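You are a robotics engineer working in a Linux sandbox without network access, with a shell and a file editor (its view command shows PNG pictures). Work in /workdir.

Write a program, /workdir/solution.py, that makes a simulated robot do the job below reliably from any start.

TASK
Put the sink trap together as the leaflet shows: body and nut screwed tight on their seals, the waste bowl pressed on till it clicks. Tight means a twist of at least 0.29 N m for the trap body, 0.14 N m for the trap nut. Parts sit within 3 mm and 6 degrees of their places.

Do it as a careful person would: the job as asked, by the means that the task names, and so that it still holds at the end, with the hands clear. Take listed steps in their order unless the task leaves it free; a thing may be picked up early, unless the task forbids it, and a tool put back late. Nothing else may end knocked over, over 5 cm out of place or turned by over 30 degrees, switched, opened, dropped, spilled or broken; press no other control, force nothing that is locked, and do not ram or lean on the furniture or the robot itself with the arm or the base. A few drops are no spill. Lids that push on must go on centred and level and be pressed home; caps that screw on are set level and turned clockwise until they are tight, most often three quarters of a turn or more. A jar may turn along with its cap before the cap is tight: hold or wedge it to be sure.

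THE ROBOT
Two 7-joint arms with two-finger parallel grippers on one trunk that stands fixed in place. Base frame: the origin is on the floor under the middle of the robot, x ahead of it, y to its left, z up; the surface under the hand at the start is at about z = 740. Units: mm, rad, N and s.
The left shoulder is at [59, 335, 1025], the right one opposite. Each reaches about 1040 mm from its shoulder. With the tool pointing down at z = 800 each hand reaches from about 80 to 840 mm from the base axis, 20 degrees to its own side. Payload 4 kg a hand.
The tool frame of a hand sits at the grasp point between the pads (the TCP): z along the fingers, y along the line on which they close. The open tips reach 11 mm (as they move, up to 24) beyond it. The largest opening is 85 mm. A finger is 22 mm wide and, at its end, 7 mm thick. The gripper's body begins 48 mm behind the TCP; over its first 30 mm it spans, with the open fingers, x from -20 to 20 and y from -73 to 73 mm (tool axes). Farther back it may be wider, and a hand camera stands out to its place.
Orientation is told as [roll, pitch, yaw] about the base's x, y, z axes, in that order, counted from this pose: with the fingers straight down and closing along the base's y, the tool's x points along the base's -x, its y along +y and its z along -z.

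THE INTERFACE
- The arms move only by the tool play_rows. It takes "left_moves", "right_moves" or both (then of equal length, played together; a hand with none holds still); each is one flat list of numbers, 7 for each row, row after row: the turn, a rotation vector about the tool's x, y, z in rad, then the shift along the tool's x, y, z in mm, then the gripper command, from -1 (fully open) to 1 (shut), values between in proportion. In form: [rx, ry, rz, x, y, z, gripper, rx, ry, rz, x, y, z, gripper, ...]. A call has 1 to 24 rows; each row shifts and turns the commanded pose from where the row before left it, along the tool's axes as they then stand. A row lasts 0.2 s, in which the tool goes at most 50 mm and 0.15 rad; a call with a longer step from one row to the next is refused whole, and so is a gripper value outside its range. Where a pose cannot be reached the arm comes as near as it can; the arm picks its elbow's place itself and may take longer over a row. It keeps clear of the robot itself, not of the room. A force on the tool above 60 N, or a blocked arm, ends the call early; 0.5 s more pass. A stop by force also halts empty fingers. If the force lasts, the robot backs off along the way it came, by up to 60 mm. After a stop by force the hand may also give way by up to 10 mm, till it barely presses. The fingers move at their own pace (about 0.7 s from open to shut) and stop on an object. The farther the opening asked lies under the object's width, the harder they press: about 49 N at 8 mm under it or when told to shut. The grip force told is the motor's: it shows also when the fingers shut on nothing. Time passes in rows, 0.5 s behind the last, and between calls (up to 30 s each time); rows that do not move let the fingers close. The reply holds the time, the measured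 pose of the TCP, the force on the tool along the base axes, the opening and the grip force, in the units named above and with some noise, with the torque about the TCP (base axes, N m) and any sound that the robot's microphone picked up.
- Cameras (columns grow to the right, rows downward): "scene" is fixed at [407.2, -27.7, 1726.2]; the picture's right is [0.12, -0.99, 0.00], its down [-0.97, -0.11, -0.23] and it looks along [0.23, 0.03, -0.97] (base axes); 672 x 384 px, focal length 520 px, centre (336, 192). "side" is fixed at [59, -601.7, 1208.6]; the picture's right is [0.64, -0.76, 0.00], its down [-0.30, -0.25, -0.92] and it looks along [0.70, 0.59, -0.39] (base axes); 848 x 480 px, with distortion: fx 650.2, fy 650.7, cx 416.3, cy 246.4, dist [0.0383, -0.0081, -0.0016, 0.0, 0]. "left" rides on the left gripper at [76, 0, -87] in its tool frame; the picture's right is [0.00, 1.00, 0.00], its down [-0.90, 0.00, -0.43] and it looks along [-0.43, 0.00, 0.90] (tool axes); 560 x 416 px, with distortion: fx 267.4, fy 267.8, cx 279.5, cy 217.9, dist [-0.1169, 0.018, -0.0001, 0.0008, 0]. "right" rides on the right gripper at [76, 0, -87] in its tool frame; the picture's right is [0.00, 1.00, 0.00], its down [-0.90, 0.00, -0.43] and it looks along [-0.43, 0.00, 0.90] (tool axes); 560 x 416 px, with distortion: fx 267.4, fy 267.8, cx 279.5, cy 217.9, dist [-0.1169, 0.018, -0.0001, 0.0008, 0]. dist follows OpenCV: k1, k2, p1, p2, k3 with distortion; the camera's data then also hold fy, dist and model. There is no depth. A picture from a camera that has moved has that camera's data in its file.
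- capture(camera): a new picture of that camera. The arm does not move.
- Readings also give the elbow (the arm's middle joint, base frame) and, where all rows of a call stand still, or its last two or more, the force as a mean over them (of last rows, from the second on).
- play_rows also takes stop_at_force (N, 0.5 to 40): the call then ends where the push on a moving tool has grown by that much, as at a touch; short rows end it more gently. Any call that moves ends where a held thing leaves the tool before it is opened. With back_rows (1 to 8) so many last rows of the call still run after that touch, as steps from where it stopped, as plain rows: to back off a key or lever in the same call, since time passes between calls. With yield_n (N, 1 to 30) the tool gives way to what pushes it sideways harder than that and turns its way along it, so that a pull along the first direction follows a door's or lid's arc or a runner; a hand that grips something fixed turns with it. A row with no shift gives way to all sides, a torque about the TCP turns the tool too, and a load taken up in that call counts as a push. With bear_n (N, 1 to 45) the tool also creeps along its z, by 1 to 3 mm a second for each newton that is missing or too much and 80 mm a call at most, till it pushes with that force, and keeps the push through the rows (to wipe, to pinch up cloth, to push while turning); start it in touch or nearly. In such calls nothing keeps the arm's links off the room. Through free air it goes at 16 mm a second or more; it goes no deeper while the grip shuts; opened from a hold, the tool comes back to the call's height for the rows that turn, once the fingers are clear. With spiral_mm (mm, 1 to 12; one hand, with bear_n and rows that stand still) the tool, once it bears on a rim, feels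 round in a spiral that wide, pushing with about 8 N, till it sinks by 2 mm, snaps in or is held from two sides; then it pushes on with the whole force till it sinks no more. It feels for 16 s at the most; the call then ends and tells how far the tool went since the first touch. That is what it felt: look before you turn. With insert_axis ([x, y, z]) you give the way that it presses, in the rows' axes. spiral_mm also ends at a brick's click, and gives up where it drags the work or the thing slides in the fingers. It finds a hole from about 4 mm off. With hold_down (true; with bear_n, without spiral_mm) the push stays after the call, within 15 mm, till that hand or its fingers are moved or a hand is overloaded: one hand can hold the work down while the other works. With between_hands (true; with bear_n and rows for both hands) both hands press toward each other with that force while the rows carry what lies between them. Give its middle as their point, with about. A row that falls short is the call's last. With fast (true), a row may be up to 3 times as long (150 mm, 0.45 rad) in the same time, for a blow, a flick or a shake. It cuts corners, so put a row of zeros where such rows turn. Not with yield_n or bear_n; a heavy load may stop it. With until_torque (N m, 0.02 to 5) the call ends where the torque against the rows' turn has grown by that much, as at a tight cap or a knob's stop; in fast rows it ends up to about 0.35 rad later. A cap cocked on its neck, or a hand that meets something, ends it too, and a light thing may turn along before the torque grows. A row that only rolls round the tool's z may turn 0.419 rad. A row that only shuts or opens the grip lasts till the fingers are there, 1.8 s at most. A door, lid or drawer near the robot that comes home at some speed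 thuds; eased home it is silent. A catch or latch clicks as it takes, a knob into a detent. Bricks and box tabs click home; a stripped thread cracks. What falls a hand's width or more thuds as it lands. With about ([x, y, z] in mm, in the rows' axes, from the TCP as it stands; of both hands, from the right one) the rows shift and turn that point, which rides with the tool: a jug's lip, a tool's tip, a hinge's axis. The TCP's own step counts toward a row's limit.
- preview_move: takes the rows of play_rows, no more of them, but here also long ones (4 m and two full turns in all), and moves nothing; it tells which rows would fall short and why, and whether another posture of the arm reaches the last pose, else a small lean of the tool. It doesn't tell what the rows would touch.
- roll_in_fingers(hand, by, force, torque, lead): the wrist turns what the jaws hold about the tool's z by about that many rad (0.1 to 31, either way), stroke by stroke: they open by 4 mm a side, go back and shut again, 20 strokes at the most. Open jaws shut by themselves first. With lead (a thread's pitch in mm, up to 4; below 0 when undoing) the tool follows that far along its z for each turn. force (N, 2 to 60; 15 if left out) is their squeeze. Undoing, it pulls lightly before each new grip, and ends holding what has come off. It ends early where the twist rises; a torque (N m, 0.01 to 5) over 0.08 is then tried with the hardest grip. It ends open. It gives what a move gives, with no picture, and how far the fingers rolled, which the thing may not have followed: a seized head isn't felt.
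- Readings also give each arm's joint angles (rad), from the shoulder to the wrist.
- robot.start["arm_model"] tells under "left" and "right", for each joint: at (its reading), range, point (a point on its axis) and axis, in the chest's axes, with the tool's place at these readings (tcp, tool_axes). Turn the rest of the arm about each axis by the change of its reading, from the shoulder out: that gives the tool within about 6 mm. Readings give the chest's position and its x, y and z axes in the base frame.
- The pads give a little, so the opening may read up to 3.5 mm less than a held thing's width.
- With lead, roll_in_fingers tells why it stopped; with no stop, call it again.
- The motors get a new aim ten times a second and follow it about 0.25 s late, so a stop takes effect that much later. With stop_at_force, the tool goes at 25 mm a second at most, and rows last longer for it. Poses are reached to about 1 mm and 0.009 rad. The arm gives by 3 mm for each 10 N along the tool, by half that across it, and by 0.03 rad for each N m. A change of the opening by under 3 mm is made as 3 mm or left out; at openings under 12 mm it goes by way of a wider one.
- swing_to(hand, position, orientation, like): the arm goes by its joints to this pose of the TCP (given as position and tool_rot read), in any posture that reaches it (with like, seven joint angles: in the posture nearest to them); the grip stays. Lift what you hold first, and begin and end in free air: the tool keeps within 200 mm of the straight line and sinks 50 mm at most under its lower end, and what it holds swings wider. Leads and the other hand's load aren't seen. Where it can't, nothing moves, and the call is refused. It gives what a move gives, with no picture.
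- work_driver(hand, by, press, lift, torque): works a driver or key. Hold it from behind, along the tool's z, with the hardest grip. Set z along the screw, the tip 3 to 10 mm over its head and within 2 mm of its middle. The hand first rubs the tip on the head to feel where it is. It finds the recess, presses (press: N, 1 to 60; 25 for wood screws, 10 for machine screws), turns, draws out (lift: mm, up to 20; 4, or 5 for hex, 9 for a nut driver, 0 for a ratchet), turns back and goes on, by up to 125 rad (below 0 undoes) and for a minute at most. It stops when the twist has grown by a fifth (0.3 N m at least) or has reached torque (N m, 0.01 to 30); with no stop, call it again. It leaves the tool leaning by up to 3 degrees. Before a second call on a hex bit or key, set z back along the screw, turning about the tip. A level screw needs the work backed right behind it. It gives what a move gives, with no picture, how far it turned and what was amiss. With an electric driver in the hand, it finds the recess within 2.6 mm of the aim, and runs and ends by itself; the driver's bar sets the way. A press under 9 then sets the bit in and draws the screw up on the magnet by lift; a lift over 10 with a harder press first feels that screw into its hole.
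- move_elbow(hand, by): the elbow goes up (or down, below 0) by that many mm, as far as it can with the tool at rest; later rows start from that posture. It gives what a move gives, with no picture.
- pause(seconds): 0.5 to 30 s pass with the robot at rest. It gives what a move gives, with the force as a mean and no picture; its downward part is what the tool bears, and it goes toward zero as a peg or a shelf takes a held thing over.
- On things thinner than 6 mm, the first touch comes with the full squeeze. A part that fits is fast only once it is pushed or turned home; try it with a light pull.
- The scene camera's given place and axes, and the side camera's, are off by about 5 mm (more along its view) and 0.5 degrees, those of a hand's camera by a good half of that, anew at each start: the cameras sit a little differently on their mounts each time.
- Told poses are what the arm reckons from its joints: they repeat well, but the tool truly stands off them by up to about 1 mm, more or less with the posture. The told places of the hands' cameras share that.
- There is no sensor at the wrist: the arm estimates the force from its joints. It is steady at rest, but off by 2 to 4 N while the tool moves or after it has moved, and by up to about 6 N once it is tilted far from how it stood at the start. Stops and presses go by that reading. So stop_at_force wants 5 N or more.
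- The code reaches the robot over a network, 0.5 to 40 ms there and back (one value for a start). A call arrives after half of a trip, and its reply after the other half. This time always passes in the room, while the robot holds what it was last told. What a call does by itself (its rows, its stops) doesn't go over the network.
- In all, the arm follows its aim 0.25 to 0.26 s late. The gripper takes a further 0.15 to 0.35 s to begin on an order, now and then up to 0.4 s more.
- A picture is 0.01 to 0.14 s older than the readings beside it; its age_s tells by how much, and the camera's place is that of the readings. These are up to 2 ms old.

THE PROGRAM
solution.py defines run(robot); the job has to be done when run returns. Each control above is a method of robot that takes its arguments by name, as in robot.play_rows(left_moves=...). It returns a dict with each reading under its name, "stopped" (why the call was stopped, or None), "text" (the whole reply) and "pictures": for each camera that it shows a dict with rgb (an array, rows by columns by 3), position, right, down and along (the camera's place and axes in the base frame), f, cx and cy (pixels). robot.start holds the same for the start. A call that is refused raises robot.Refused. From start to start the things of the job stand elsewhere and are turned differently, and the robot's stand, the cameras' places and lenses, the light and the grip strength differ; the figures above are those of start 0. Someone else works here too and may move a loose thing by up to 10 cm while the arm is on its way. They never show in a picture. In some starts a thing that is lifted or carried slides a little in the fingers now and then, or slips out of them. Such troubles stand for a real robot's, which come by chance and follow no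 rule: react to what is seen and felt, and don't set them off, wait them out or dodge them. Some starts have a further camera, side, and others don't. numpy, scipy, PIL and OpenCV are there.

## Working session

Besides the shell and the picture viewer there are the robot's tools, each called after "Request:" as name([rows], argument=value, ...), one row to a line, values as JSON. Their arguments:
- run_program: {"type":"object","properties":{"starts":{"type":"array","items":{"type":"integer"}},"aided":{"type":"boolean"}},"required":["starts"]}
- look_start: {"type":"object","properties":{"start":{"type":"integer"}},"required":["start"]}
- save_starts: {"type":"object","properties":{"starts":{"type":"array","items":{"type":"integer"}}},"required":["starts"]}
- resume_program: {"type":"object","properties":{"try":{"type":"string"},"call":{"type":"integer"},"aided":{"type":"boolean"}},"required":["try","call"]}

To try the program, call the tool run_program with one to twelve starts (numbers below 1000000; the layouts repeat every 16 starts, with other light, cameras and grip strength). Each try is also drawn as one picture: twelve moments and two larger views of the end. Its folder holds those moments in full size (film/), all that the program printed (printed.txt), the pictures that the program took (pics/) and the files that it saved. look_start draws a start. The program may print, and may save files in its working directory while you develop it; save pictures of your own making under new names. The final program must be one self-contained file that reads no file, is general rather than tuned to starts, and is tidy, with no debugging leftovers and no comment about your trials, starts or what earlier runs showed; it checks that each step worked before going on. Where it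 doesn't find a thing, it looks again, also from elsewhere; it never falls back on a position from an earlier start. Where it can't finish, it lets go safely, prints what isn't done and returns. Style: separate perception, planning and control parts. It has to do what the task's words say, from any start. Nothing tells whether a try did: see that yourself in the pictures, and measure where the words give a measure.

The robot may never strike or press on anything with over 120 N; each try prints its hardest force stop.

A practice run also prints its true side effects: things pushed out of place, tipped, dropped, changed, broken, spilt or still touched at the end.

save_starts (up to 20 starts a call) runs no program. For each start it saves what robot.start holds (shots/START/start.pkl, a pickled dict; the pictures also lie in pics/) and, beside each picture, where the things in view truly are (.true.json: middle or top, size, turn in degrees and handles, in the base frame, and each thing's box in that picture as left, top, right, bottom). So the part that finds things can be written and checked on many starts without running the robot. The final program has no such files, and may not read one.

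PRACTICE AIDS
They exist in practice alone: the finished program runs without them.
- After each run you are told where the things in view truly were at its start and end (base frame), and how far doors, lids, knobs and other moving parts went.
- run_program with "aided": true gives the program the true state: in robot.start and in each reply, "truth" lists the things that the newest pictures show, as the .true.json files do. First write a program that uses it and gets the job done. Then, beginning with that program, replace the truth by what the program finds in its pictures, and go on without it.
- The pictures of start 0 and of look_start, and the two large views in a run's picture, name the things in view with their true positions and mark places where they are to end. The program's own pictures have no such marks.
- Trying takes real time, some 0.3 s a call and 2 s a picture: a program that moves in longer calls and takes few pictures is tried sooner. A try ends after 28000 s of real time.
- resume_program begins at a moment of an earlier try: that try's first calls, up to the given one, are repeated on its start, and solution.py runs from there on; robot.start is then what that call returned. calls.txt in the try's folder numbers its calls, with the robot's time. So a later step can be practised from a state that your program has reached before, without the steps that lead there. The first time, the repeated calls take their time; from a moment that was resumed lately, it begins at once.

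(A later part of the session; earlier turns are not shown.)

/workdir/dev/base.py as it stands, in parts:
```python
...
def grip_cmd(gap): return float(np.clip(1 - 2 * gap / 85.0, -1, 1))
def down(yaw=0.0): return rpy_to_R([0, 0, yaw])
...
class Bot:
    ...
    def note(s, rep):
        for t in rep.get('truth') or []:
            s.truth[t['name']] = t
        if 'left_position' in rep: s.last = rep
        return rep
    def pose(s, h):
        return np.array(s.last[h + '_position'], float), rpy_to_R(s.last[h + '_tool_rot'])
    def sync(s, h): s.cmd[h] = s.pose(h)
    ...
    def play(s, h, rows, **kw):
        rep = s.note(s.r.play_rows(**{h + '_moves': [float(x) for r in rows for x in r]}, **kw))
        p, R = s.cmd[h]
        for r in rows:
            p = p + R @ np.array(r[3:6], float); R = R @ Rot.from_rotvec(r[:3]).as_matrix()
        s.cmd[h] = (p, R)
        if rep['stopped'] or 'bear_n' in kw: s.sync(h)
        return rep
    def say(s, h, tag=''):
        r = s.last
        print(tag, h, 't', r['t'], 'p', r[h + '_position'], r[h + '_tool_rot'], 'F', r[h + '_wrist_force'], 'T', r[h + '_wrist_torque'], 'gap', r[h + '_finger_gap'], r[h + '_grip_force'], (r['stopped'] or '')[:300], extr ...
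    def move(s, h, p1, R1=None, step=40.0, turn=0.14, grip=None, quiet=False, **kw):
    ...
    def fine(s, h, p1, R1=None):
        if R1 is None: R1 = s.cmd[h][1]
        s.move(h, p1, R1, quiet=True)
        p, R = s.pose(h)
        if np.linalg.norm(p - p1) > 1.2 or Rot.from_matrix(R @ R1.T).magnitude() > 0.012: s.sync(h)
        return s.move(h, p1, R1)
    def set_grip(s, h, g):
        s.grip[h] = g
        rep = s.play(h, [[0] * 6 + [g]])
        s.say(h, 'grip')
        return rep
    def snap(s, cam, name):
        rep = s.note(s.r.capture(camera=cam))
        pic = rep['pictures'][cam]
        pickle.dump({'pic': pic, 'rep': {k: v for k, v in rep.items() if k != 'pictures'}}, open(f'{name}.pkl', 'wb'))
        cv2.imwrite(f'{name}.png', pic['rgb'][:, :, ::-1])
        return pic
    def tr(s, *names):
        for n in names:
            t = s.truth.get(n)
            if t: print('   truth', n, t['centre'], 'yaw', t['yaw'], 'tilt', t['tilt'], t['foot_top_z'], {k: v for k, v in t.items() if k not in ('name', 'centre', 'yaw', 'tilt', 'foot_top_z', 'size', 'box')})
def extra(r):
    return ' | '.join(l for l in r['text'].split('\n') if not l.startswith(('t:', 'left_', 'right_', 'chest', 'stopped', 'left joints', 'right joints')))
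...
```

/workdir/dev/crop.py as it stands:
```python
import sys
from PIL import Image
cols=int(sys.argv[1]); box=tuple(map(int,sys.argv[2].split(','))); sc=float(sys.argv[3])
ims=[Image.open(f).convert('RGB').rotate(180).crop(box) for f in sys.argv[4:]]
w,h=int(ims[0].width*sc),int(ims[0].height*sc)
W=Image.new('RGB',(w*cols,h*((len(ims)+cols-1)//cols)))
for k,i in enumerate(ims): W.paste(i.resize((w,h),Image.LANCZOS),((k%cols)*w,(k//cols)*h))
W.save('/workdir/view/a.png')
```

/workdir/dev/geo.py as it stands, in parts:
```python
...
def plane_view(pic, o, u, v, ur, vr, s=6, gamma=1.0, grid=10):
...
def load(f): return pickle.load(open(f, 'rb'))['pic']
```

View /workdir/view/a.png

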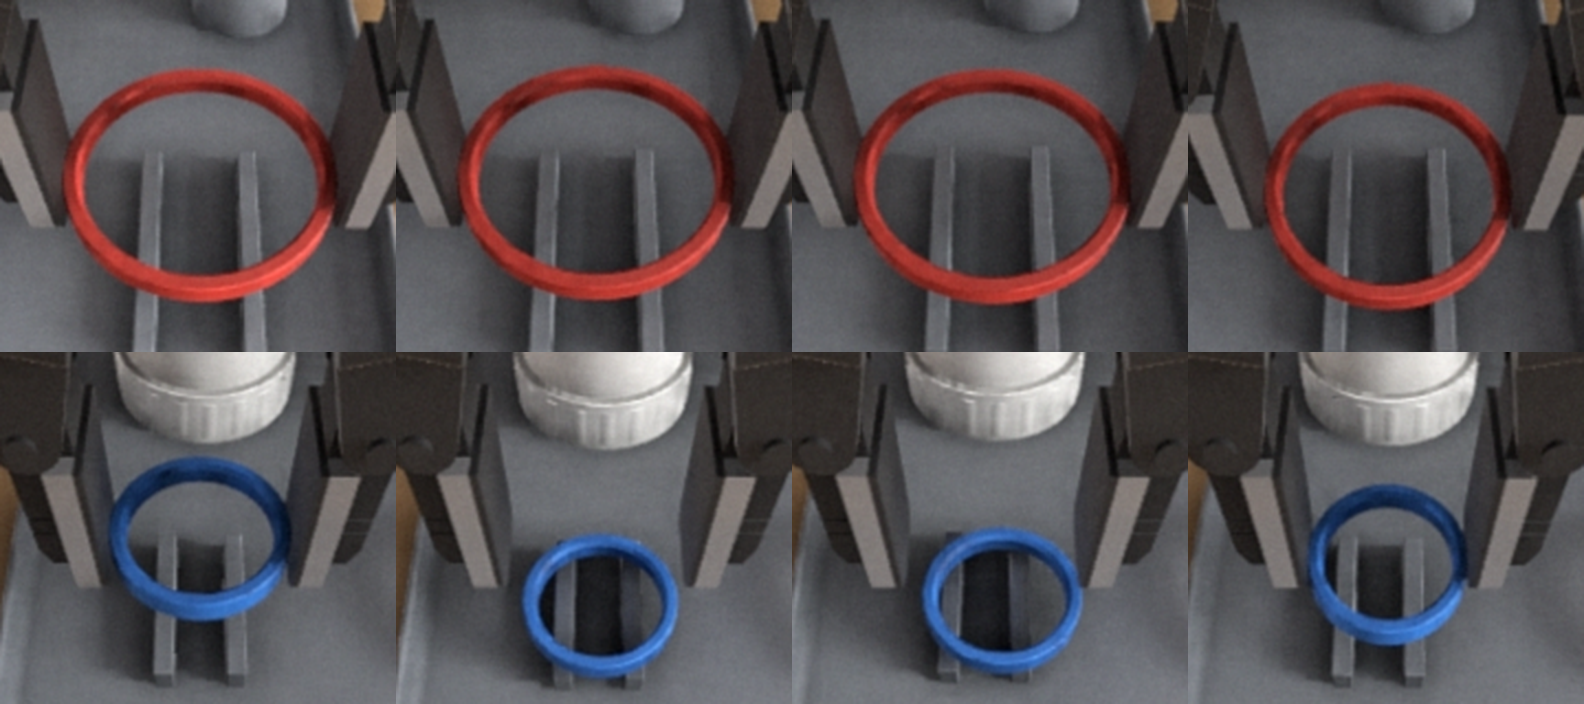

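```bash
cd /workdir; cat >> dev/base.py <<'EOF'
def lift(b, h, dz, grip=None, step=15):
    p, R = b.cmd[h]
    b.move(h, p + [0, 0, dz], R, step=step, grip=grip, quiet=True)
    b.sync(h)
def still(b, h, n): return [[0] * 6 + [b.grip[h]]] * n
EOF
cat > dev/e6.py <<'EOF'
def run(robot):
    b = Bot(robot)
    h = 'left'
    b.move('right', [450, -300, 950], down(0))
    b.move(h, [625, 40, 860], down(0)); b.fine(h, [625, 40, 800])
    b.set_grip(h, grip_cmd(44))
    b.move(h, [625, 40, 815]); b.move(h, [480, 0, 815], step=25); b.fine(h, [480, 0, 803]); b.move(h, [480, 0, 799], step=2, stop_at_force=5)
    b.set_grip(h, grip_cmd(68)); b.move(h, [480, 0, 860]); b.snap(h, 'c0'); b.tr('trap cup')
    b.move(h, [587, 227, 860]); b.fine(h, [587, 227, 766])
    b.set_grip(h, grip_cmd(56.7))
    b.move(h, [587, 227, 840], step=15); b.move(h, [480.5, 0, 840], step=25); b.fine(h, [480.5, 0, 813]); b.snap(h, 'c1'); b.tr('cup seal', 'trap cup')
    for k in range(12):
        b.play(h, [[0, 0, 0, 0, 0, 1.5, b.grip[h]]] + still(b, h, 2)); b.say(h); b.snap(h, f'd{k}'); b.tr('cup seal')
    b.set_grip(h, grip_cmd(66)); b.move(h, [480.5, 0, 825]); b.set_grip(h, grip_cmd(51.5)); b.fine(h, [480.5, 0, 818])
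    rep = b.play(h, still(b, h, 16), bear_n=20); b.say(h, 'bear'); b.snap(h, 'c3'); b.tr('cup seal', 'trap cup')
    lift(b, h, 60, grip_cmd(66)); b.snap(h, 'c4'); b.tr('cup seal', 'trap cup')
    b.move(h, [600, 250, 890], down(0)); b.move(h, [679, 321.5, 880]); b.fine(h, [679, 321.5, 825]); b.set_grip(h, 1); b.snap(h, 'c5'); b.tr('trap body')
    b.move(h, [679, 321.5, 900], step=25); b.move(h, [600, 321.5, 900], step=25); b.move(h, [480, 0, 900], down(0), step=25)
    for y in (1.5, 3, 4.5): b.move(h, [480, 0, 900], down(y), step=25)
    b.fine(h, [480.5, 0, 880]); b.snap(h, 'c6'); b.tr('trap body', 'trap cup')
EOF
cat dev/base.py dev/e6.py > solution.py
cat > dev/last.sh <<'EOF'
#!/bin/bash
d=$(ls -d /workdir/runs/* | tail -1); echo $d; cut -c1-${1:-260} $d/printed.txt; tail -1 $d/calls.txt
EOF
chmod +x dev/last.sh
```

```text
(no output)
```

Request:
run_program(starts=[3], aided=true)

```text
start 3: the program ran to its end; ended at 76 s after 70 calls; force stops 0; side effects: trap body is still touched; picture: runs/011_start3/film.png
truly, at the start (base frame, mm): trap cup middle [625.0, 40.0, 767.0], turned 70.0 degrees; cup seal middle [587.0, 227.0, 754.0], turned -90.0 degrees; dip pipe middle [687.0, 213.0, 794.0], turned -90.0 degrees; pipe seal middle [587.0, 323.0, 755.0], turned -90.0 degrees; waste strainer middle [683.0, -129.0, 752.0], turned -90.0 degrees; waste stopper middle [587.0, -223.0, 760.0], turned -90.0 degrees; trap body middle [679.0, 308.0, 781.0], turned -90.0 degrees; trap nut middle [587.0, -127.0, 755.0], turned -90.0 degrees; waste bowl middle [683.0, -221.0, 765.0], turned -90.0 degrees; parts tray middle [635.0, -175.0, 746.0], turned -90.0 degrees; parts tray middle [635.0, 275.0, 746.0], turned -90.0 degrees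; leaflet middle [889.0, -25.0, 873.0], turned -78.0 degrees
truly, at the end (base frame, mm): trap cup middle [481.0, -1.0, 767.0], turned 71.0 degrees; cup seal middle [481.0, -1.0, 787.0], turned -88.0 degrees; dip pipe middle [687.0, 213.0, 794.0], turned -90.0 degrees; pipe seal middle [587.0, 323.0, 755.0], turned -90.0 degrees; waste strainer middle [683.0, -129.0, 752.0], turned -90.0 degrees; waste stopper middle [587.0, -223.0, 760.0], turned -90.0 degrees; trap body middle [467.0, 2.0, 836.0], turned 168.0 degrees; trap nut middle [587.0, -127.0, 755.0], turned -90.0 degrees; waste bowl middle [683.0, -221.0, 765.0], turned -90.0 degrees; parts tray middle [635.0, -175.0, 746.0], turned -90.0 degrees; parts tray middle [635.0, 275.0, 746.0], turned -90.0 degrees; leaflet middle [889.0, -25.0, 873.0], turned -78.0 degrees; drying peg middle [355.0, -261.0, 550.0], turned -90.0 degrees; measuring cap middle [368.0, -351.0, 515.0], turned -90.0 degrees; parts tray middle [460.0, -285.0, 512.0], turned -90.0 degrees
 p [480.8, -0.2, 799.3] [0.004, -0.001, 0.002] F [0.1, 0.5, 5.5] T [0.16, 0.11, 0.07] gap 57.1 1.0  
   truth cup seal [480.0, 1.0, 787.0] yaw -90.0 tilt 18 [775.0, 799.0] {}
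 left t 40.5 p [481.0, -0.3, 799.1] [0.005, -0.001, 0.002] F [-0.5, 1.2, 7.4] T [0.23, 0.11, 0.09] gap 57.1 2.5  
   truth cup seal [480.0, 1.0, 787.0] yaw -90.0 tilt 18 [775.0, 799.0] {}
grip left t 42.5 p [480.6, -0.4, 799.5] [0.007, -0.002, 0.002] F [0.1, 1.0, -1.0] T [-0.18, 0.0, 0.09] gap 65.6 0.0  
left move [480.5   0.  825. ] err [-0.3  0.7  0.6] [-0.002 -0.     0.002] F [-0.8, 0.2, -2.0]  
grip left t 44.4 p [480.2, 0.6, 825.8] [-0.002, 0.0, 0.002] F [-0.9, -0.1, -2.0] T [-0.15, -0.12, 0.04] gap 51.7 0.0  
left move [480.5   0.  818. ] err [-0.1  0.4  0.2] [-0.002 -0.     0.002] F [0.2, -0.5, 0.6]  
bear left t 50.1 p [482.3, -2.0, 801.0] [0.014, -0.007, 0.005] F [-1.9, 2.5, 24.6] T [0.58, 0.04, 0.0] gap 50.7 10.9  
   truth cup seal [482.0, 0.0, 789.0] yaw -89.0 tilt 23 [775.0, 803.0] {}
   truth trap cup [482.0, -2.0, 767.0] yaw 70.0 tilt 1 [740.0, 795.0] {}
   truth cup seal [481.0, -1.0, 787.0] yaw -88.0 tilt 17 [774.0, 799.0] {}
   truth trap cup [481.0, -1.0, 767.0] yaw 71.0 tilt 0 [740.0, 794.0] {}
left move [600. 250. 890.] err [ 1.2 -1.   0.3] [ 0.005  0.004 -0.005] F [0.3, -0.7, -0.8]  
left move [679.  321.5 880. ] err [ 1.  -2.4  0.3] [ 0.002  0.007 -0.007] F [-1.8, -0.4, -1.1]  
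left move [679.  321.5 825. ] err [-0.2 -0.2 -0.7] [ 0.002 -0.004  0.004] F [-0.8, -1.2, -1.6]  
grip left t 59.0 p [678.7, 321.7, 824.8] [-0.003, -0.001, 0.002] F [-0.9, -0.6, 0.1] T [-0.06, -0.12, 0.06] gap 38.8 45.7  
   truth trap body [679.0, 308.0, 781.0] yaw -90.0 tilt 0 [744.0, 818.0] {}
left move [679.  321.5 900. ] err [-0.4 -0.4  0.3] [-0.003 -0.001  0.002] F [-0.8, 0.7, -2.0]  
left move [600.  321.5 900. ] err [ 0.1 -2.  -1. ] [-0.003 -0.001  0.002] F [-1.2, 0.1, -1.4]  
left move [480.   0. 900.] err [-0.6 -0.6  0.6] [-0.003 -0.003  0.002] F [-0.5, -0.6, -1.7]  
left move [480.   0. 900.] err [-0.4 -0.2  0.6] [-0.003 -0.007 -0.002] F [-0.8, 0.6, -0.7]  
left move [480.   0. 900.] err [-0.3 -0.5  0.1] [-0.004 -0.    -0.   ] F [0.0, -0.6, -1.2]  
left move [480.   0. 900.] err [ 0.2 -0.6 -0.1] [-0.004 -0.003 -0.001] F [0.4, -0.1, -1.2]  
left move [480.5   0.  880. ] err [ 0.  -1.  -0.1] [-0.003 -0.001 -0.002] F [-1.2, 0.1, -1.5]  
   truth trap body [467.0, 2.0, 836.0] yaw 168.0 tilt 0 [799.0, 873.0] {}
   truth trap cup [481.0, -1.0, 767.0] yaw 71.0 tilt 0 [740.0, 794.0] {}
```

```bash
cd /workdir; dev/last.sh | sed -n '1p;16,52p;$p'
```

```text
/workdir/runs/011_start3
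left move [587. 227. 840.] err [0.2 0.2 0.6] [-0.002 -0.002  0.002] F [-1.0, 0.3, -1.0]  
left move [480.5   0.  840. ] err [ 0.3  0.2 -0.2] [ 0.002 -0.002  0.002] F [-0.5, 1.5, -1.0]  
left move [480.5   0.  813. ] err [-0.1  0.2  0.6] [ 0.    -0.002  0.   ] F [0.1, 1.1, -0.6]  
   truth cup seal [480.0, 0.0, 790.0] yaw -90.0 tilt 8 [782.0, 797.0] {}
   truth trap cup [480.0, 0.0, 767.0] yaw 70.0 tilt 0 [740.0, 794.0] {}
 left t 27.8 p [480.5, 0.0, 811.7] [0.0, 0.0, 0.0] F [-0.2, 1.8, 0.1] T [-0.22, -0.05, 0.12] gap 56.8 0.1  
   truth cup seal [480.0, 0.0, 790.0] yaw -90.0 tilt 8 [782.0, 797.0] {}
 left t 28.9 p [480.6, 0.1, 810.8] [-0.002, 0.0, 0.0] F [0.0, 0.7, 0.1] T [-0.07, 0.04, 0.12] gap 56.8 0.1  
   truth cup seal [480.0, 0.0, 790.0] yaw -90.0 tilt 8 [782.0, 797.0] {}
 left t 30.1 p [480.7, -0.1, 808.8] [0.0, 0.0, 0.0] F [0.1, 0.9, -0.4] T [-0.11, 0.01, 0.12] gap 56.8 0.0  
   truth cup seal [480.0, 1.0, 790.0] yaw -90.0 tilt 8 [782.0, 797.0] {}
 left t 31.2 p [480.7, 0.2, 807.5] [0.0, 0.0, 0.0] F [-1.0, 1.9, -0.8] T [-0.24, -0.18, 0.1] gap 56.8 0.0  
   truth cup seal [480.0, 1.0, 790.0] yaw -90.0 tilt 8 [782.0, 797.0] {}
 left t 32.4 p [480.9, 0.0, 806.9] [0.0, -0.002, 0.0] F [-0.2, 0.7, 0.9] T [-0.07, -0.04, 0.07] gap 56.8 0.8  
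   truth cup seal [480.0, 1.0, 790.0] yaw -90.0 tilt 9 [782.0, 797.0] {}
 left t 33.6 p [481.0, -0.1, 805.3] [0.0, -0.002, 0.0] F [-0.5, 0.1, 1.5] T [-0.02, -0.13, 0.07] gap 56.8 0.3  
   truth cup seal [480.0, 1.0, 790.0] yaw -90.0 tilt 12 [780.0, 799.0] {}
 left t 34.7 p [480.3, 0.2, 802.6] [0.0, 0.0, 0.0] F [0.6, 0.1, 0.3] T [-0.02, 0.04, 0.03] gap 56.8 0.1  
   truth cup seal [480.0, 1.0, 787.0] yaw -90.0 tilt 16 [776.0, 798.0] {}
 left t 35.9 p [480.7, 0.2, 801.9] [0.0, 0.0, 0.0] F [-0.1, -0.4, 0.3] T [0.06, 0.02, 0.05] gap 56.8 0.0  
   truth cup seal [480.0, 1.0, 787.0] yaw -90.0 tilt 16 [776.0, 798.0] {}
 left t 37.0 p [480.6, -0.0, 800.4] [0.0, -0.002, 0.0] F [0.9, -0.3, 0.9] T [0.03, 0.11, 0.05] gap 56.8 0.5  
   truth cup seal [480.0, 1.0, 787.0] yaw -90.0 tilt 17 [776.0, 799.0] {}
 left t 38.2 p [480.8, -0.1, 799.6] [0.002, -0.002, 0.0] F [0.7, -0.6, 2.6] T [0.11, 0.09, 0.08] gap 56.8 1.0  
   truth cup seal [480.0, 1.0, 787.0] yaw -90.0 tilt 18 [775.0, 800.0] {}
 left t 39.4 p [480.8, -0.2, 799.3] [0.004, -0.001, 0.002] F [0.1, 0.5, 5.5] T [0.16, 0.11, 0.07] gap 57.1 1.0  
   truth cup seal [480.0, 1.0, 787.0] yaw -90.0 tilt 18 [775.0, 799.0] {}
 left t 40.5 p [481.0, -0.3, 799.1] [0.005, -0.001, 0.002] F [-0.5, 1.2, 7.4] T [0.23, 0.11, 0.09] gap 57.1 2.5  
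   truth cup seal [480.0, 1.0, 787.0] yaw -90.0 tilt 18 [775.0, 799.0] {}
grip left t 42.5 p [480.6, -0.4, 799.5] [0.007, -0.002, 0.002] F [0.1, 1.0, -1.0] T [-0.18, 0.0, 0.09] gap 65.6 0.0  
left move [480.5   0.  825. ] err [-0.3  0.7  0.6] [-0.002 -0.     0.002] F [-0.8, 0.2, -2.0]  
grip left t 44.4 p [480.2, 0.6, 825.8] [-0.002, 0.0, 0.002] F [-0.9, -0.1, -2.0] T [-0.15, -0.12, 0.04] gap 51.7 0.0  
left move [480.5   0.  818. ] err [-0.1  0.4  0.2] [-0.002 -0.     0.002] F [0.2, -0.5, 0.6]  
bear left t 50.1 p [482.3, -2.0, 801.0] [0.014, -0.007, 0.005] F [-1.9, 2.5, 24.6] T [0.58, 0.04, 0.0] gap 50.7 10.9  
   truth cup seal [482.0, 0.0, 789.0] yaw -89.0 tilt 23 [775.0, 803.0] {}
   truth trap cup [482.0, -2.0, 767.0] yaw 70.0 tilt 1 [740.0, 795.0] {}
   truth cup seal [481.0, -1.0, 787.0] yaw -88.0 tilt 17 [774.0, 799.0] {}
70 75.9 s capture
```

```bash
cd /workdir/runs/011_start3; sed -n 12,15p printed.txt | cut -c1-200; python3 ../../dev/crop.py 4 190,60,370,240 2.2 c1.png d4.png d11.png c4.png
```

```text
left move [587. 227. 860.] err [ 0.6 -0.3  0.4] [-0.005  0.     0.   ] F [-0.7, -0.9, -1.3]  
left move [587. 227. 766.] err [0.5 0.  0.8] [0. 0. 0.] F [-0.7, -0.2, 0.5]  
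grip left t 20.6 p [587.5, 227.0, 766.9] [0.0, 0.0, 0.0] F [-0.7, -0.2, 0.7] T [0.05, -0.08, 0.05] gap 56.8 0.5  
left move [587. 227. 840.] err [0.2 0.2 0.6] [-0.002 -0.002  0.002] F [-1.0, 0.3, -1.0]  
```

View /workdir/view/a.png

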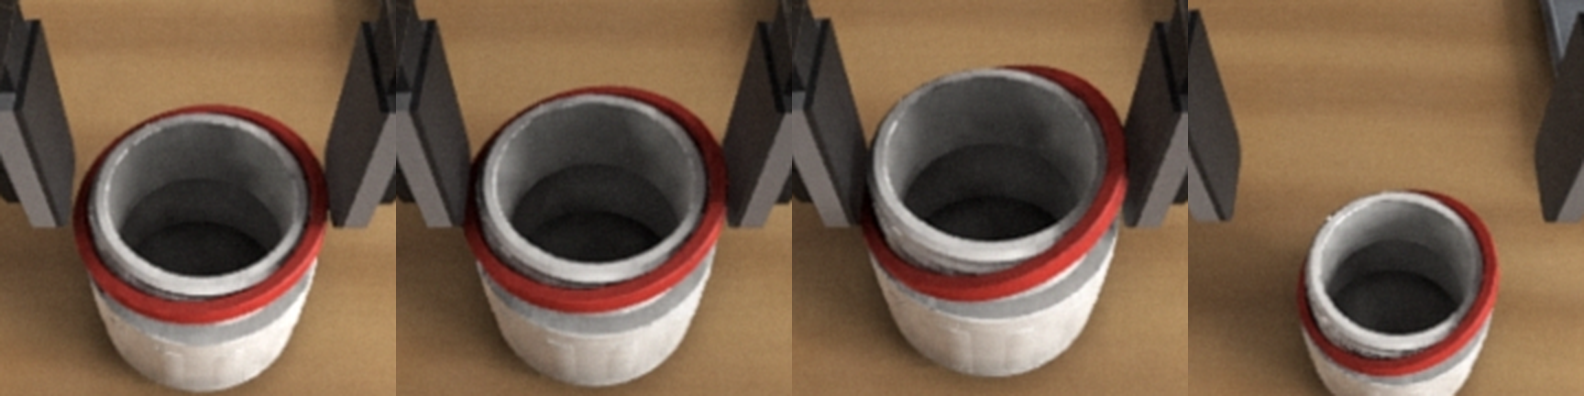

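```bash
cd /workdir; cat > dev/e7.py <<'EOF'
def run(robot):
    b = Bot(robot)
    h = 'left'
    for name, d, w in (('cup seal', 58, 4.0), ('pipe seal', 40, 3.8)):
        for k, mode in enumerate(('out1', 'out2', 'out.5', 'out1', 'wall', 'wall')):
            b.move(h, list(b.truth[name]['centre'][:2]) + [830], down(0), quiet=True); b.snap(h, 'x')
            c = np.array(b.truth[name]['centre'][:2])
            yaw = np.radians(b.truth['trap body']['yaw'] + 90)
            if mode == 'wall':
                c = c + (d - w) / 2 * np.array([np.sin(yaw), -np.cos(yaw)]); z = 777.0; g0 = 16; g = 0
            else:
                z = 766 if d == 58 else 769; g0 = d + 9; g = d - 0.3 - float(mode[3:])
            b.move(h, [c[0], c[1], z + 15], down(yaw), grip=grip_cmd(g0), quiet=True)
            b.move(h, [c[0], c[1], z], step=8, quiet=True)
            b.grip[h] = grip_cmd(g); r1 = b.play(h, still(b, h, 1))
            log = []
            for j, dp in enumerate(((0, 0, 8), (0, 0, 60), (-120, -100, 60), (0, 0, 20))):
                rep = b.move(h, np.array([c[0], c[1], z]) + dp, step=4 if j == 0 else 20, quiet=True)
                b.snap(h, f'{name[0]}{k}{j}')
                t = b.truth[name]
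                log.append((round(rep['left_position'][2] - t['centre'][2]), t['tilt'], rep['left_finger_gap'], rep['stopped']))
            print(name, mode, r1['left_position'][2], r1['left_finger_gap'], r1['left_grip_force'], log)
            b.move(h, [c[0], c[1], z + 0.5 + min(8, max(0, log[-1][0] - (z - 755)))], step=8, quiet=True)
            b.grip[h] = grip_cmd(g0); b.play(h, still(b, h, 1))
            b.move(h, [c[0], c[1], 830], quiet=True)
EOF
cat dev/base.py dev/e7.py > solution.py
```

```text
(no output)
```

Request:
run_program(starts=[5,13], aided=true)

```text
start 5: the program ran to its end; ended at 163 s after 192 calls; force stops 0; side effects: none; picture: runs/012_start5/film.png
truly, at the start (base frame, mm): trap cup middle [596.0, -35.0, 767.0], turned -6.0 degrees; cup seal middle [600.0, 167.0, 754.0], turned -86.0 degrees; dip pipe middle [700.0, 161.0, 794.0], turned -86.0 degrees; pipe seal middle [592.0, 263.0, 755.0], turned -86.0 degrees; waste strainer middle [687.0, -201.0, 752.0], turned -90.0 degrees; waste stopper middle [590.0, -295.0, 760.0], turned -90.0 degrees; trap body middle [685.0, 255.0, 781.0], turned -86.0 degrees; trap nut middle [591.0, -199.0, 755.0], turned -90.0 degrees; waste bowl middle [686.0, -293.0, 765.0], turned -90.0 degrees; parts tray middle [639.0, -247.0, 746.0], turned -90.0 degrees; parts tray middle [644.0, 219.0, 746.0], turned -86.0 degrees
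truly, at the end (base frame, mm): trap cup middle [596.0, -35.0, 767.0], turned -6.0 degrees; cup seal middle [608.0, 211.0, 753.0], turned -105.0 degrees; dip pipe middle [699.0, 181.0, 794.0], turned -93.0 degrees; pipe seal middle [613.0, 312.0, 751.0], turned -107.0 degrees; waste strainer middle [687.0, -201.0, 752.0], turned -90.0 degrees; waste stopper middle [590.0, -295.0, 760.0], turned -90.0 degrees; trap body middle [695.0, 276.0, 781.0], turned -93.0 degrees; trap nut middle [591.0, -199.0, 755.0], turned -90.0 degrees; waste bowl middle [686.0, -293.0, 765.0], turned -90.0 degrees; parts tray middle [650.0, 246.0, 746.0], turned -93.0 degrees; parts tray middle [639.0, -247.0, 746.0], turned -90.0 degrees; leaflet middle [891.0, 137.0, 873.0], turned -83.0 degrees
cup seal out1 766.0 57.6 0.7 [(12, 0, 57.6, None), (11, 0, 57.6, None), (11, 0, 57.6, None), (11, 0, 57.6, None)]
cup seal out2 767.0 55.7 0.6 [(20, 0, 55.7, None), (73, 0, 55.7, None), (72, 0, 55.0, None), (32, 0, 55.0, None)]
cup seal out.5 767.1 57.6 0.6 [(13, 0, 57.6, None), (13, 0, 57.9, None), (12, 0, 57.9, None), (12, 0, 57.6, None)]
cup seal out1 766.8 57.0 1.2 [(12, 0, 57.0, None), (14, 0, 57.3, None), (14, 0, 57.3, None), (14, 0, 57.3, None)]
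cup seal wall 778.4 5.8 35.1 [(24, 0, 5.8, None), (24, 0, 5.8, None), (24, 0, 5.8, None), (24, 0, 5.8, None)]
cup seal wall 778.3 5.8 34.8 [(23, 0, 5.8, None), (24, 0, 5.8, None), (24, 0, 5.8, None), (24, 0, 5.8, None)]
pipe seal out1 771.3 39.0 1.0 [(16, 0, 39.0, None), (16, 0, 39.0, None), (16, 0, 39.0, None), (16, 0, 39.0, None)]
pipe seal out2 771.8 38.4 0.1 [(22, 0, 38.4, None), (76, 0, 38.1, None), (77, 0, 38.1, None), (36, 0, 38.1, None)]
pipe seal out.5 772.3 39.7 0.8 [(23, 0, 39.0, None), (22, 0, 39.7, None), (22, 1, 39.7, None), (22, 0, 39.7, None)]
pipe seal out1 772.6 38.4 0.8 [(21, 41, 38.4, None), (73, 41, 38.4, None), (72, 41, 38.4, None), (37, 41, 38.7, None)]
pipe seal wall 779.6 0.0 27.3 [(38, 13, 0.0, None), (90, 13, 0.0, None), (89, 13, 0.0, None), (49, 13, 0.0, None)]
pipe seal wall 780.3 0.0 29.4 [(37, 13, 0.0, None), (89, 13, 0.0, None), (90, 13, 0.0, None), (50, 13, 0.0, None)]

start 13: the program ran to its end; ended at 166 s after 192 calls; force stops 0; side effects: none; picture: runs/012_start13/film.png
truly, at the start (base frame, mm): trap cup middle [571.0, 38.0, 767.0], turned -63.0 degrees; cup seal middle [585.0, 184.0, 754.0], turned -87.0 degrees; dip pipe middle [686.0, 176.0, 794.0], turned -87.0 degrees; pipe seal middle [580.0, 280.0, 755.0], turned -87.0 degrees; waste strainer middle [683.0, -179.0, 752.0], turned -90.0 degrees; waste stopper middle [587.0, -273.0, 760.0], turned -90.0 degrees; trap body middle [672.0, 270.0, 781.0], turned -87.0 degrees; trap nut middle [587.0, -177.0, 755.0], turned -90.0 degrees; waste bowl middle [683.0, -271.0, 765.0], turned -90.0 degrees; parts tray middle [635.0, -225.0, 746.0], turned -90.0 degrees; parts tray middle [630.0, 235.0, 746.0], turned -87.0 degrees
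truly, at the end (base frame, mm): trap cup middle [571.0, 38.0, 767.0], turned -63.0 degrees; cup seal middle [591.0, 176.0, 753.0], turned -97.0 degrees; dip pipe middle [684.0, 176.0, 794.0], turned -86.0 degrees; pipe seal middle [588.0, 280.0, 752.0], turned -127.0 degrees; waste strainer middle [683.0, -179.0, 752.0], turned -90.0 degrees; waste stopper middle [587.0, -273.0, 760.0], turned -90.0 degrees; trap body middle [671.0, 270.0, 781.0], turned -87.0 degrees; trap nut middle [587.0, -177.0, 755.0], turned -90.0 degrees; waste bowl middle [683.0, -271.0, 765.0], turned -90.0 degrees; parts tray middle [627.0, 235.0, 746.0], turned -86.0 degrees; parts tray middle [635.0, -225.0, 746.0], turned -90.0 degrees; leaflet middle [890.0, 76.0, 873.0], turned -100.0 degrees
cup seal out1 765.7 57.7 0.7 [(11, 1, 57.7, None), (12, 1, 57.7, None), (12, 1, 57.7, None), (12, 1, 57.7, None)]
cup seal out2 765.6 55.7 0.4 [(14, 0, 55.7, None), (72, 0, 55.7, None), (72, 0, 55.7, None), (32, 0, 55.7, None)]
cup seal out.5 766.1 57.7 0.7 [(12, 0, 57.7, None), (11, 0, 58.0, None), (12, 0, 58.0, None), (11, 0, 58.0, None)]
cup seal out1 766.1 57.1 1.2 [(11, 0, 57.1, None), (12, 0, 56.8, None), (12, 0, 56.8, None), (11, 0, 56.8, None)]
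cup seal wall 777.4 5.5 44.3 [(23, 0, 5.5, None), (24, 0, 5.5, None), (23, 0, 5.5, None), (23, 0, 5.5, None)]
cup seal wall 777.4 0.0 37.9 [(32, 14, 0.0, None), (84, 14, 0.0, None), (84, 14, 0.0, None), (44, 14, 0.0, None)]
pipe seal out1 769.3 39.1 0.5 [(14, 0, 39.1, None), (14, 0, 39.1, None), (14, 0, 39.1, None), (14, 0, 39.1, None)]
pipe seal out2 769.8 38.3 0.6 [(15, 0, 38.3, None), (14, 0, 38.3, None), (15, 0, 38.3, None), (16, 0, 38.3, None)]
pipe seal out.5 770.1 39.1 0.9 [(15, 0, 39.1, None), (15, 0, 39.1, None), (16, 0, 39.1, None), (15, 0, 39.1, None)]
pipe seal out1 770.5 39.7 0.1 [(15, 0, 39.7, None), (15, 0, 39.7, None), (16, 0, 39.7, None), (16, 0, 39.7, None)]
pipe seal wall 779.3 6.7 46.8 [(35, 14, 0.0, None), (37, 14, 0.0, 'stopped in row 1 (left hand): the held thing left the tool; the commanded pose is now the measured one'), (84, 14, 0.0, None), (44, 14, 0.0, None)]
pipe seal wall 777.7 1.7 39.4 [(33, 14, 0.0, 'stopped in row 2 (left hand): the held thing left the tool; the commanded pose is now the measured one'), (85, 14, 0.0, None), (84, 14, 0.0, None), (44, 14, 0.0, None)]
```

```bash
cd /workdir; cat > dev/m3.py <<'EOF'
import sys; sys.path.insert(0,'dev')
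from geo import *
from PIL import Image
ims=[]
for i in (1,3,5,6,9,12,14,15):
    s=pickle.load(open(f'shots/{i}/start.pkl','rb'))
    ims.append(plane_view(s['pictures']['scene'],(0,0,740),(0,-1,0),(1,0,0),(-750,750),(150,1100),0.4,1,100))
Image.fromarray(np.vstack([np.hstack(ims[i:i+2]) for i in (0,2,4,6)])).save('view/a.png')
EOF
python3 dev/m3.py
```

```text
(no output)
```

View /workdir/view/a.png

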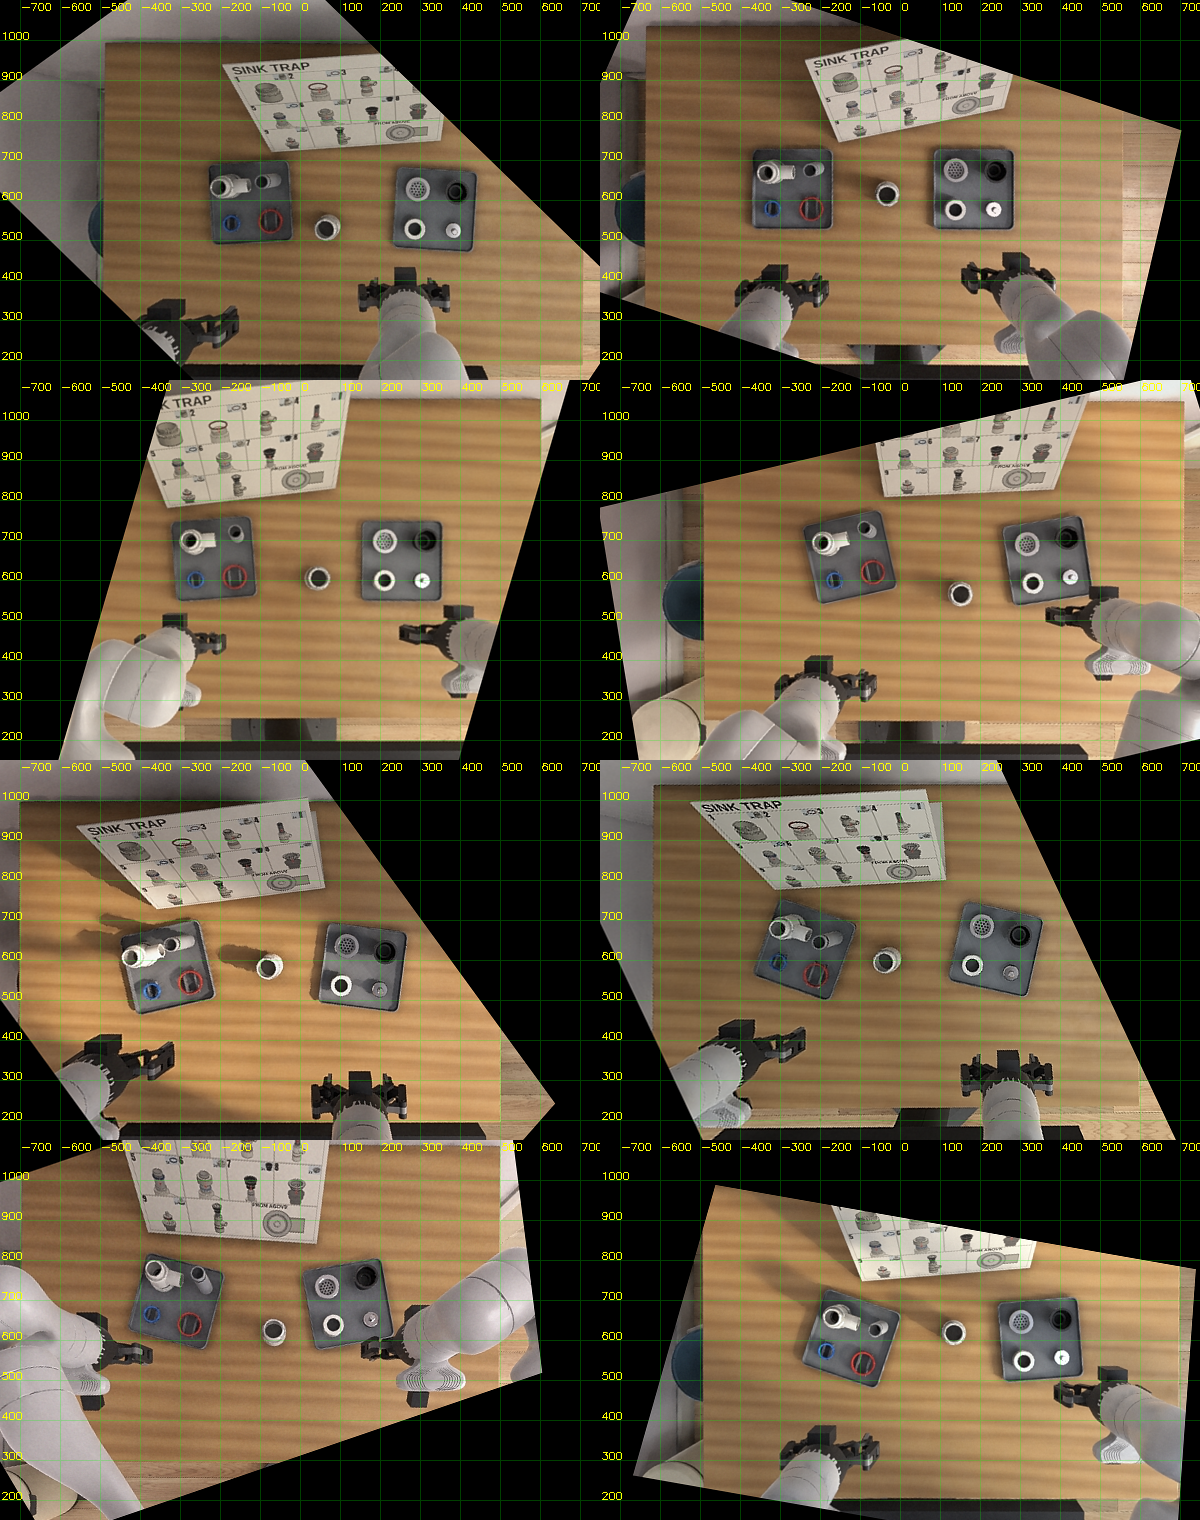

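```bash
cd /workdir; cat > dev/e8.py <<'EOF'
def run(robot):
    b = Bot(robot)
    def look(h, p, R, name):
        b.sync(h)
        while True:
            rows = b.rows(h, np.array(p, float), R)
            if len(rows) <= 23: break
            b.play(h, rows[:23])
        rep = b.play(h, rows + still(b, h, 1))
        if 'out of reach' in rep['text']: print(name, extra(rep))
        pic = b.note(robot.capture(camera=h))['pictures'][h]
        pickle.dump({'pic': pic, 'p': b.pose(h)[0], 'R': b.pose(h)[1], 'gap': b.last[h + '_finger_gap'], 'truth': dict(b.truth)}, open(f'{name}.pkl', 'wb'))
    for h, s in (('left', 1), ('right', -1)):
        look(h, [520, 120 * s, 990], down(0), f'sv_{h}0')
        look(h, [640, 270 * s, 990], down(0), f'sv_{h}1')
        look(h, [450, 330 * s, 960], down(0), f'sv_{h}2')
    c = b.truth['trap cup']['centre']
    h = 'left' if c[1] > 0 else 'right'; s = 1 if h == 'left' else -1
    b.move(h, [c[0], c[1], 900], quiet=True); look(h, [c[0], c[1], 840], down(0), 'pre_trap cup')
    b.move(h, [c[0], c[1], 785], quiet=True); b.set_grip(h, 1)
    b.move(h, [c[0], c[1], 810], quiet=True); b.move(h, [420, 0, 810], step=25, quiet=True); b.move(h, [420, 0, 785], step=10, quiet=True); b.set_grip(h, -1)
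    b.move(h, [420, 0, 900], quiet=True); b.move(h, [450, 330 * s, 960], quiet=True)
    for h, s, names in (('left', 1, ['cup seal', 'pipe seal', 'trap body', 'dip pipe']), ('right', -1, ['trap nut', 'waste stopper', 'waste bowl', 'waste strainer'])):
        b.move(h, [420, 0, 930], quiet=True)
        for k, (dx, dy, z, yaw) in enumerate(((0, 0, 830, 0), (76, 0, 830, 0), (0, 0, 830, 1.57), (0, 0, 830, 3.14), (-76, 0, 830, 3.14), (-60, 90, 920, 3.14), (60, 90, 920, 1.57), (60, -90, 920, 0), (60, 90, 920, 0))):
            look(h, [420 + dx, dy, z], down(s * yaw), f'cal_{h}{k}')
        for n in names:
            t = b.truth[n]; c = t['centre']
            b.move(h, [c[0], c[1], 890], quiet=True)
            look(h, [c[0], c[1], max(t['foot_top_z'][1] + 30, 800)], down(0), 'pre_' + n)
            b.move(h, [c[0], c[1], 890], quiet=True)
        b.move(h, [450, 330 * s, 960], quiet=True)
EOF
cat dev/base.py dev/e8.py > solution.py
```

```text
(no output)
```

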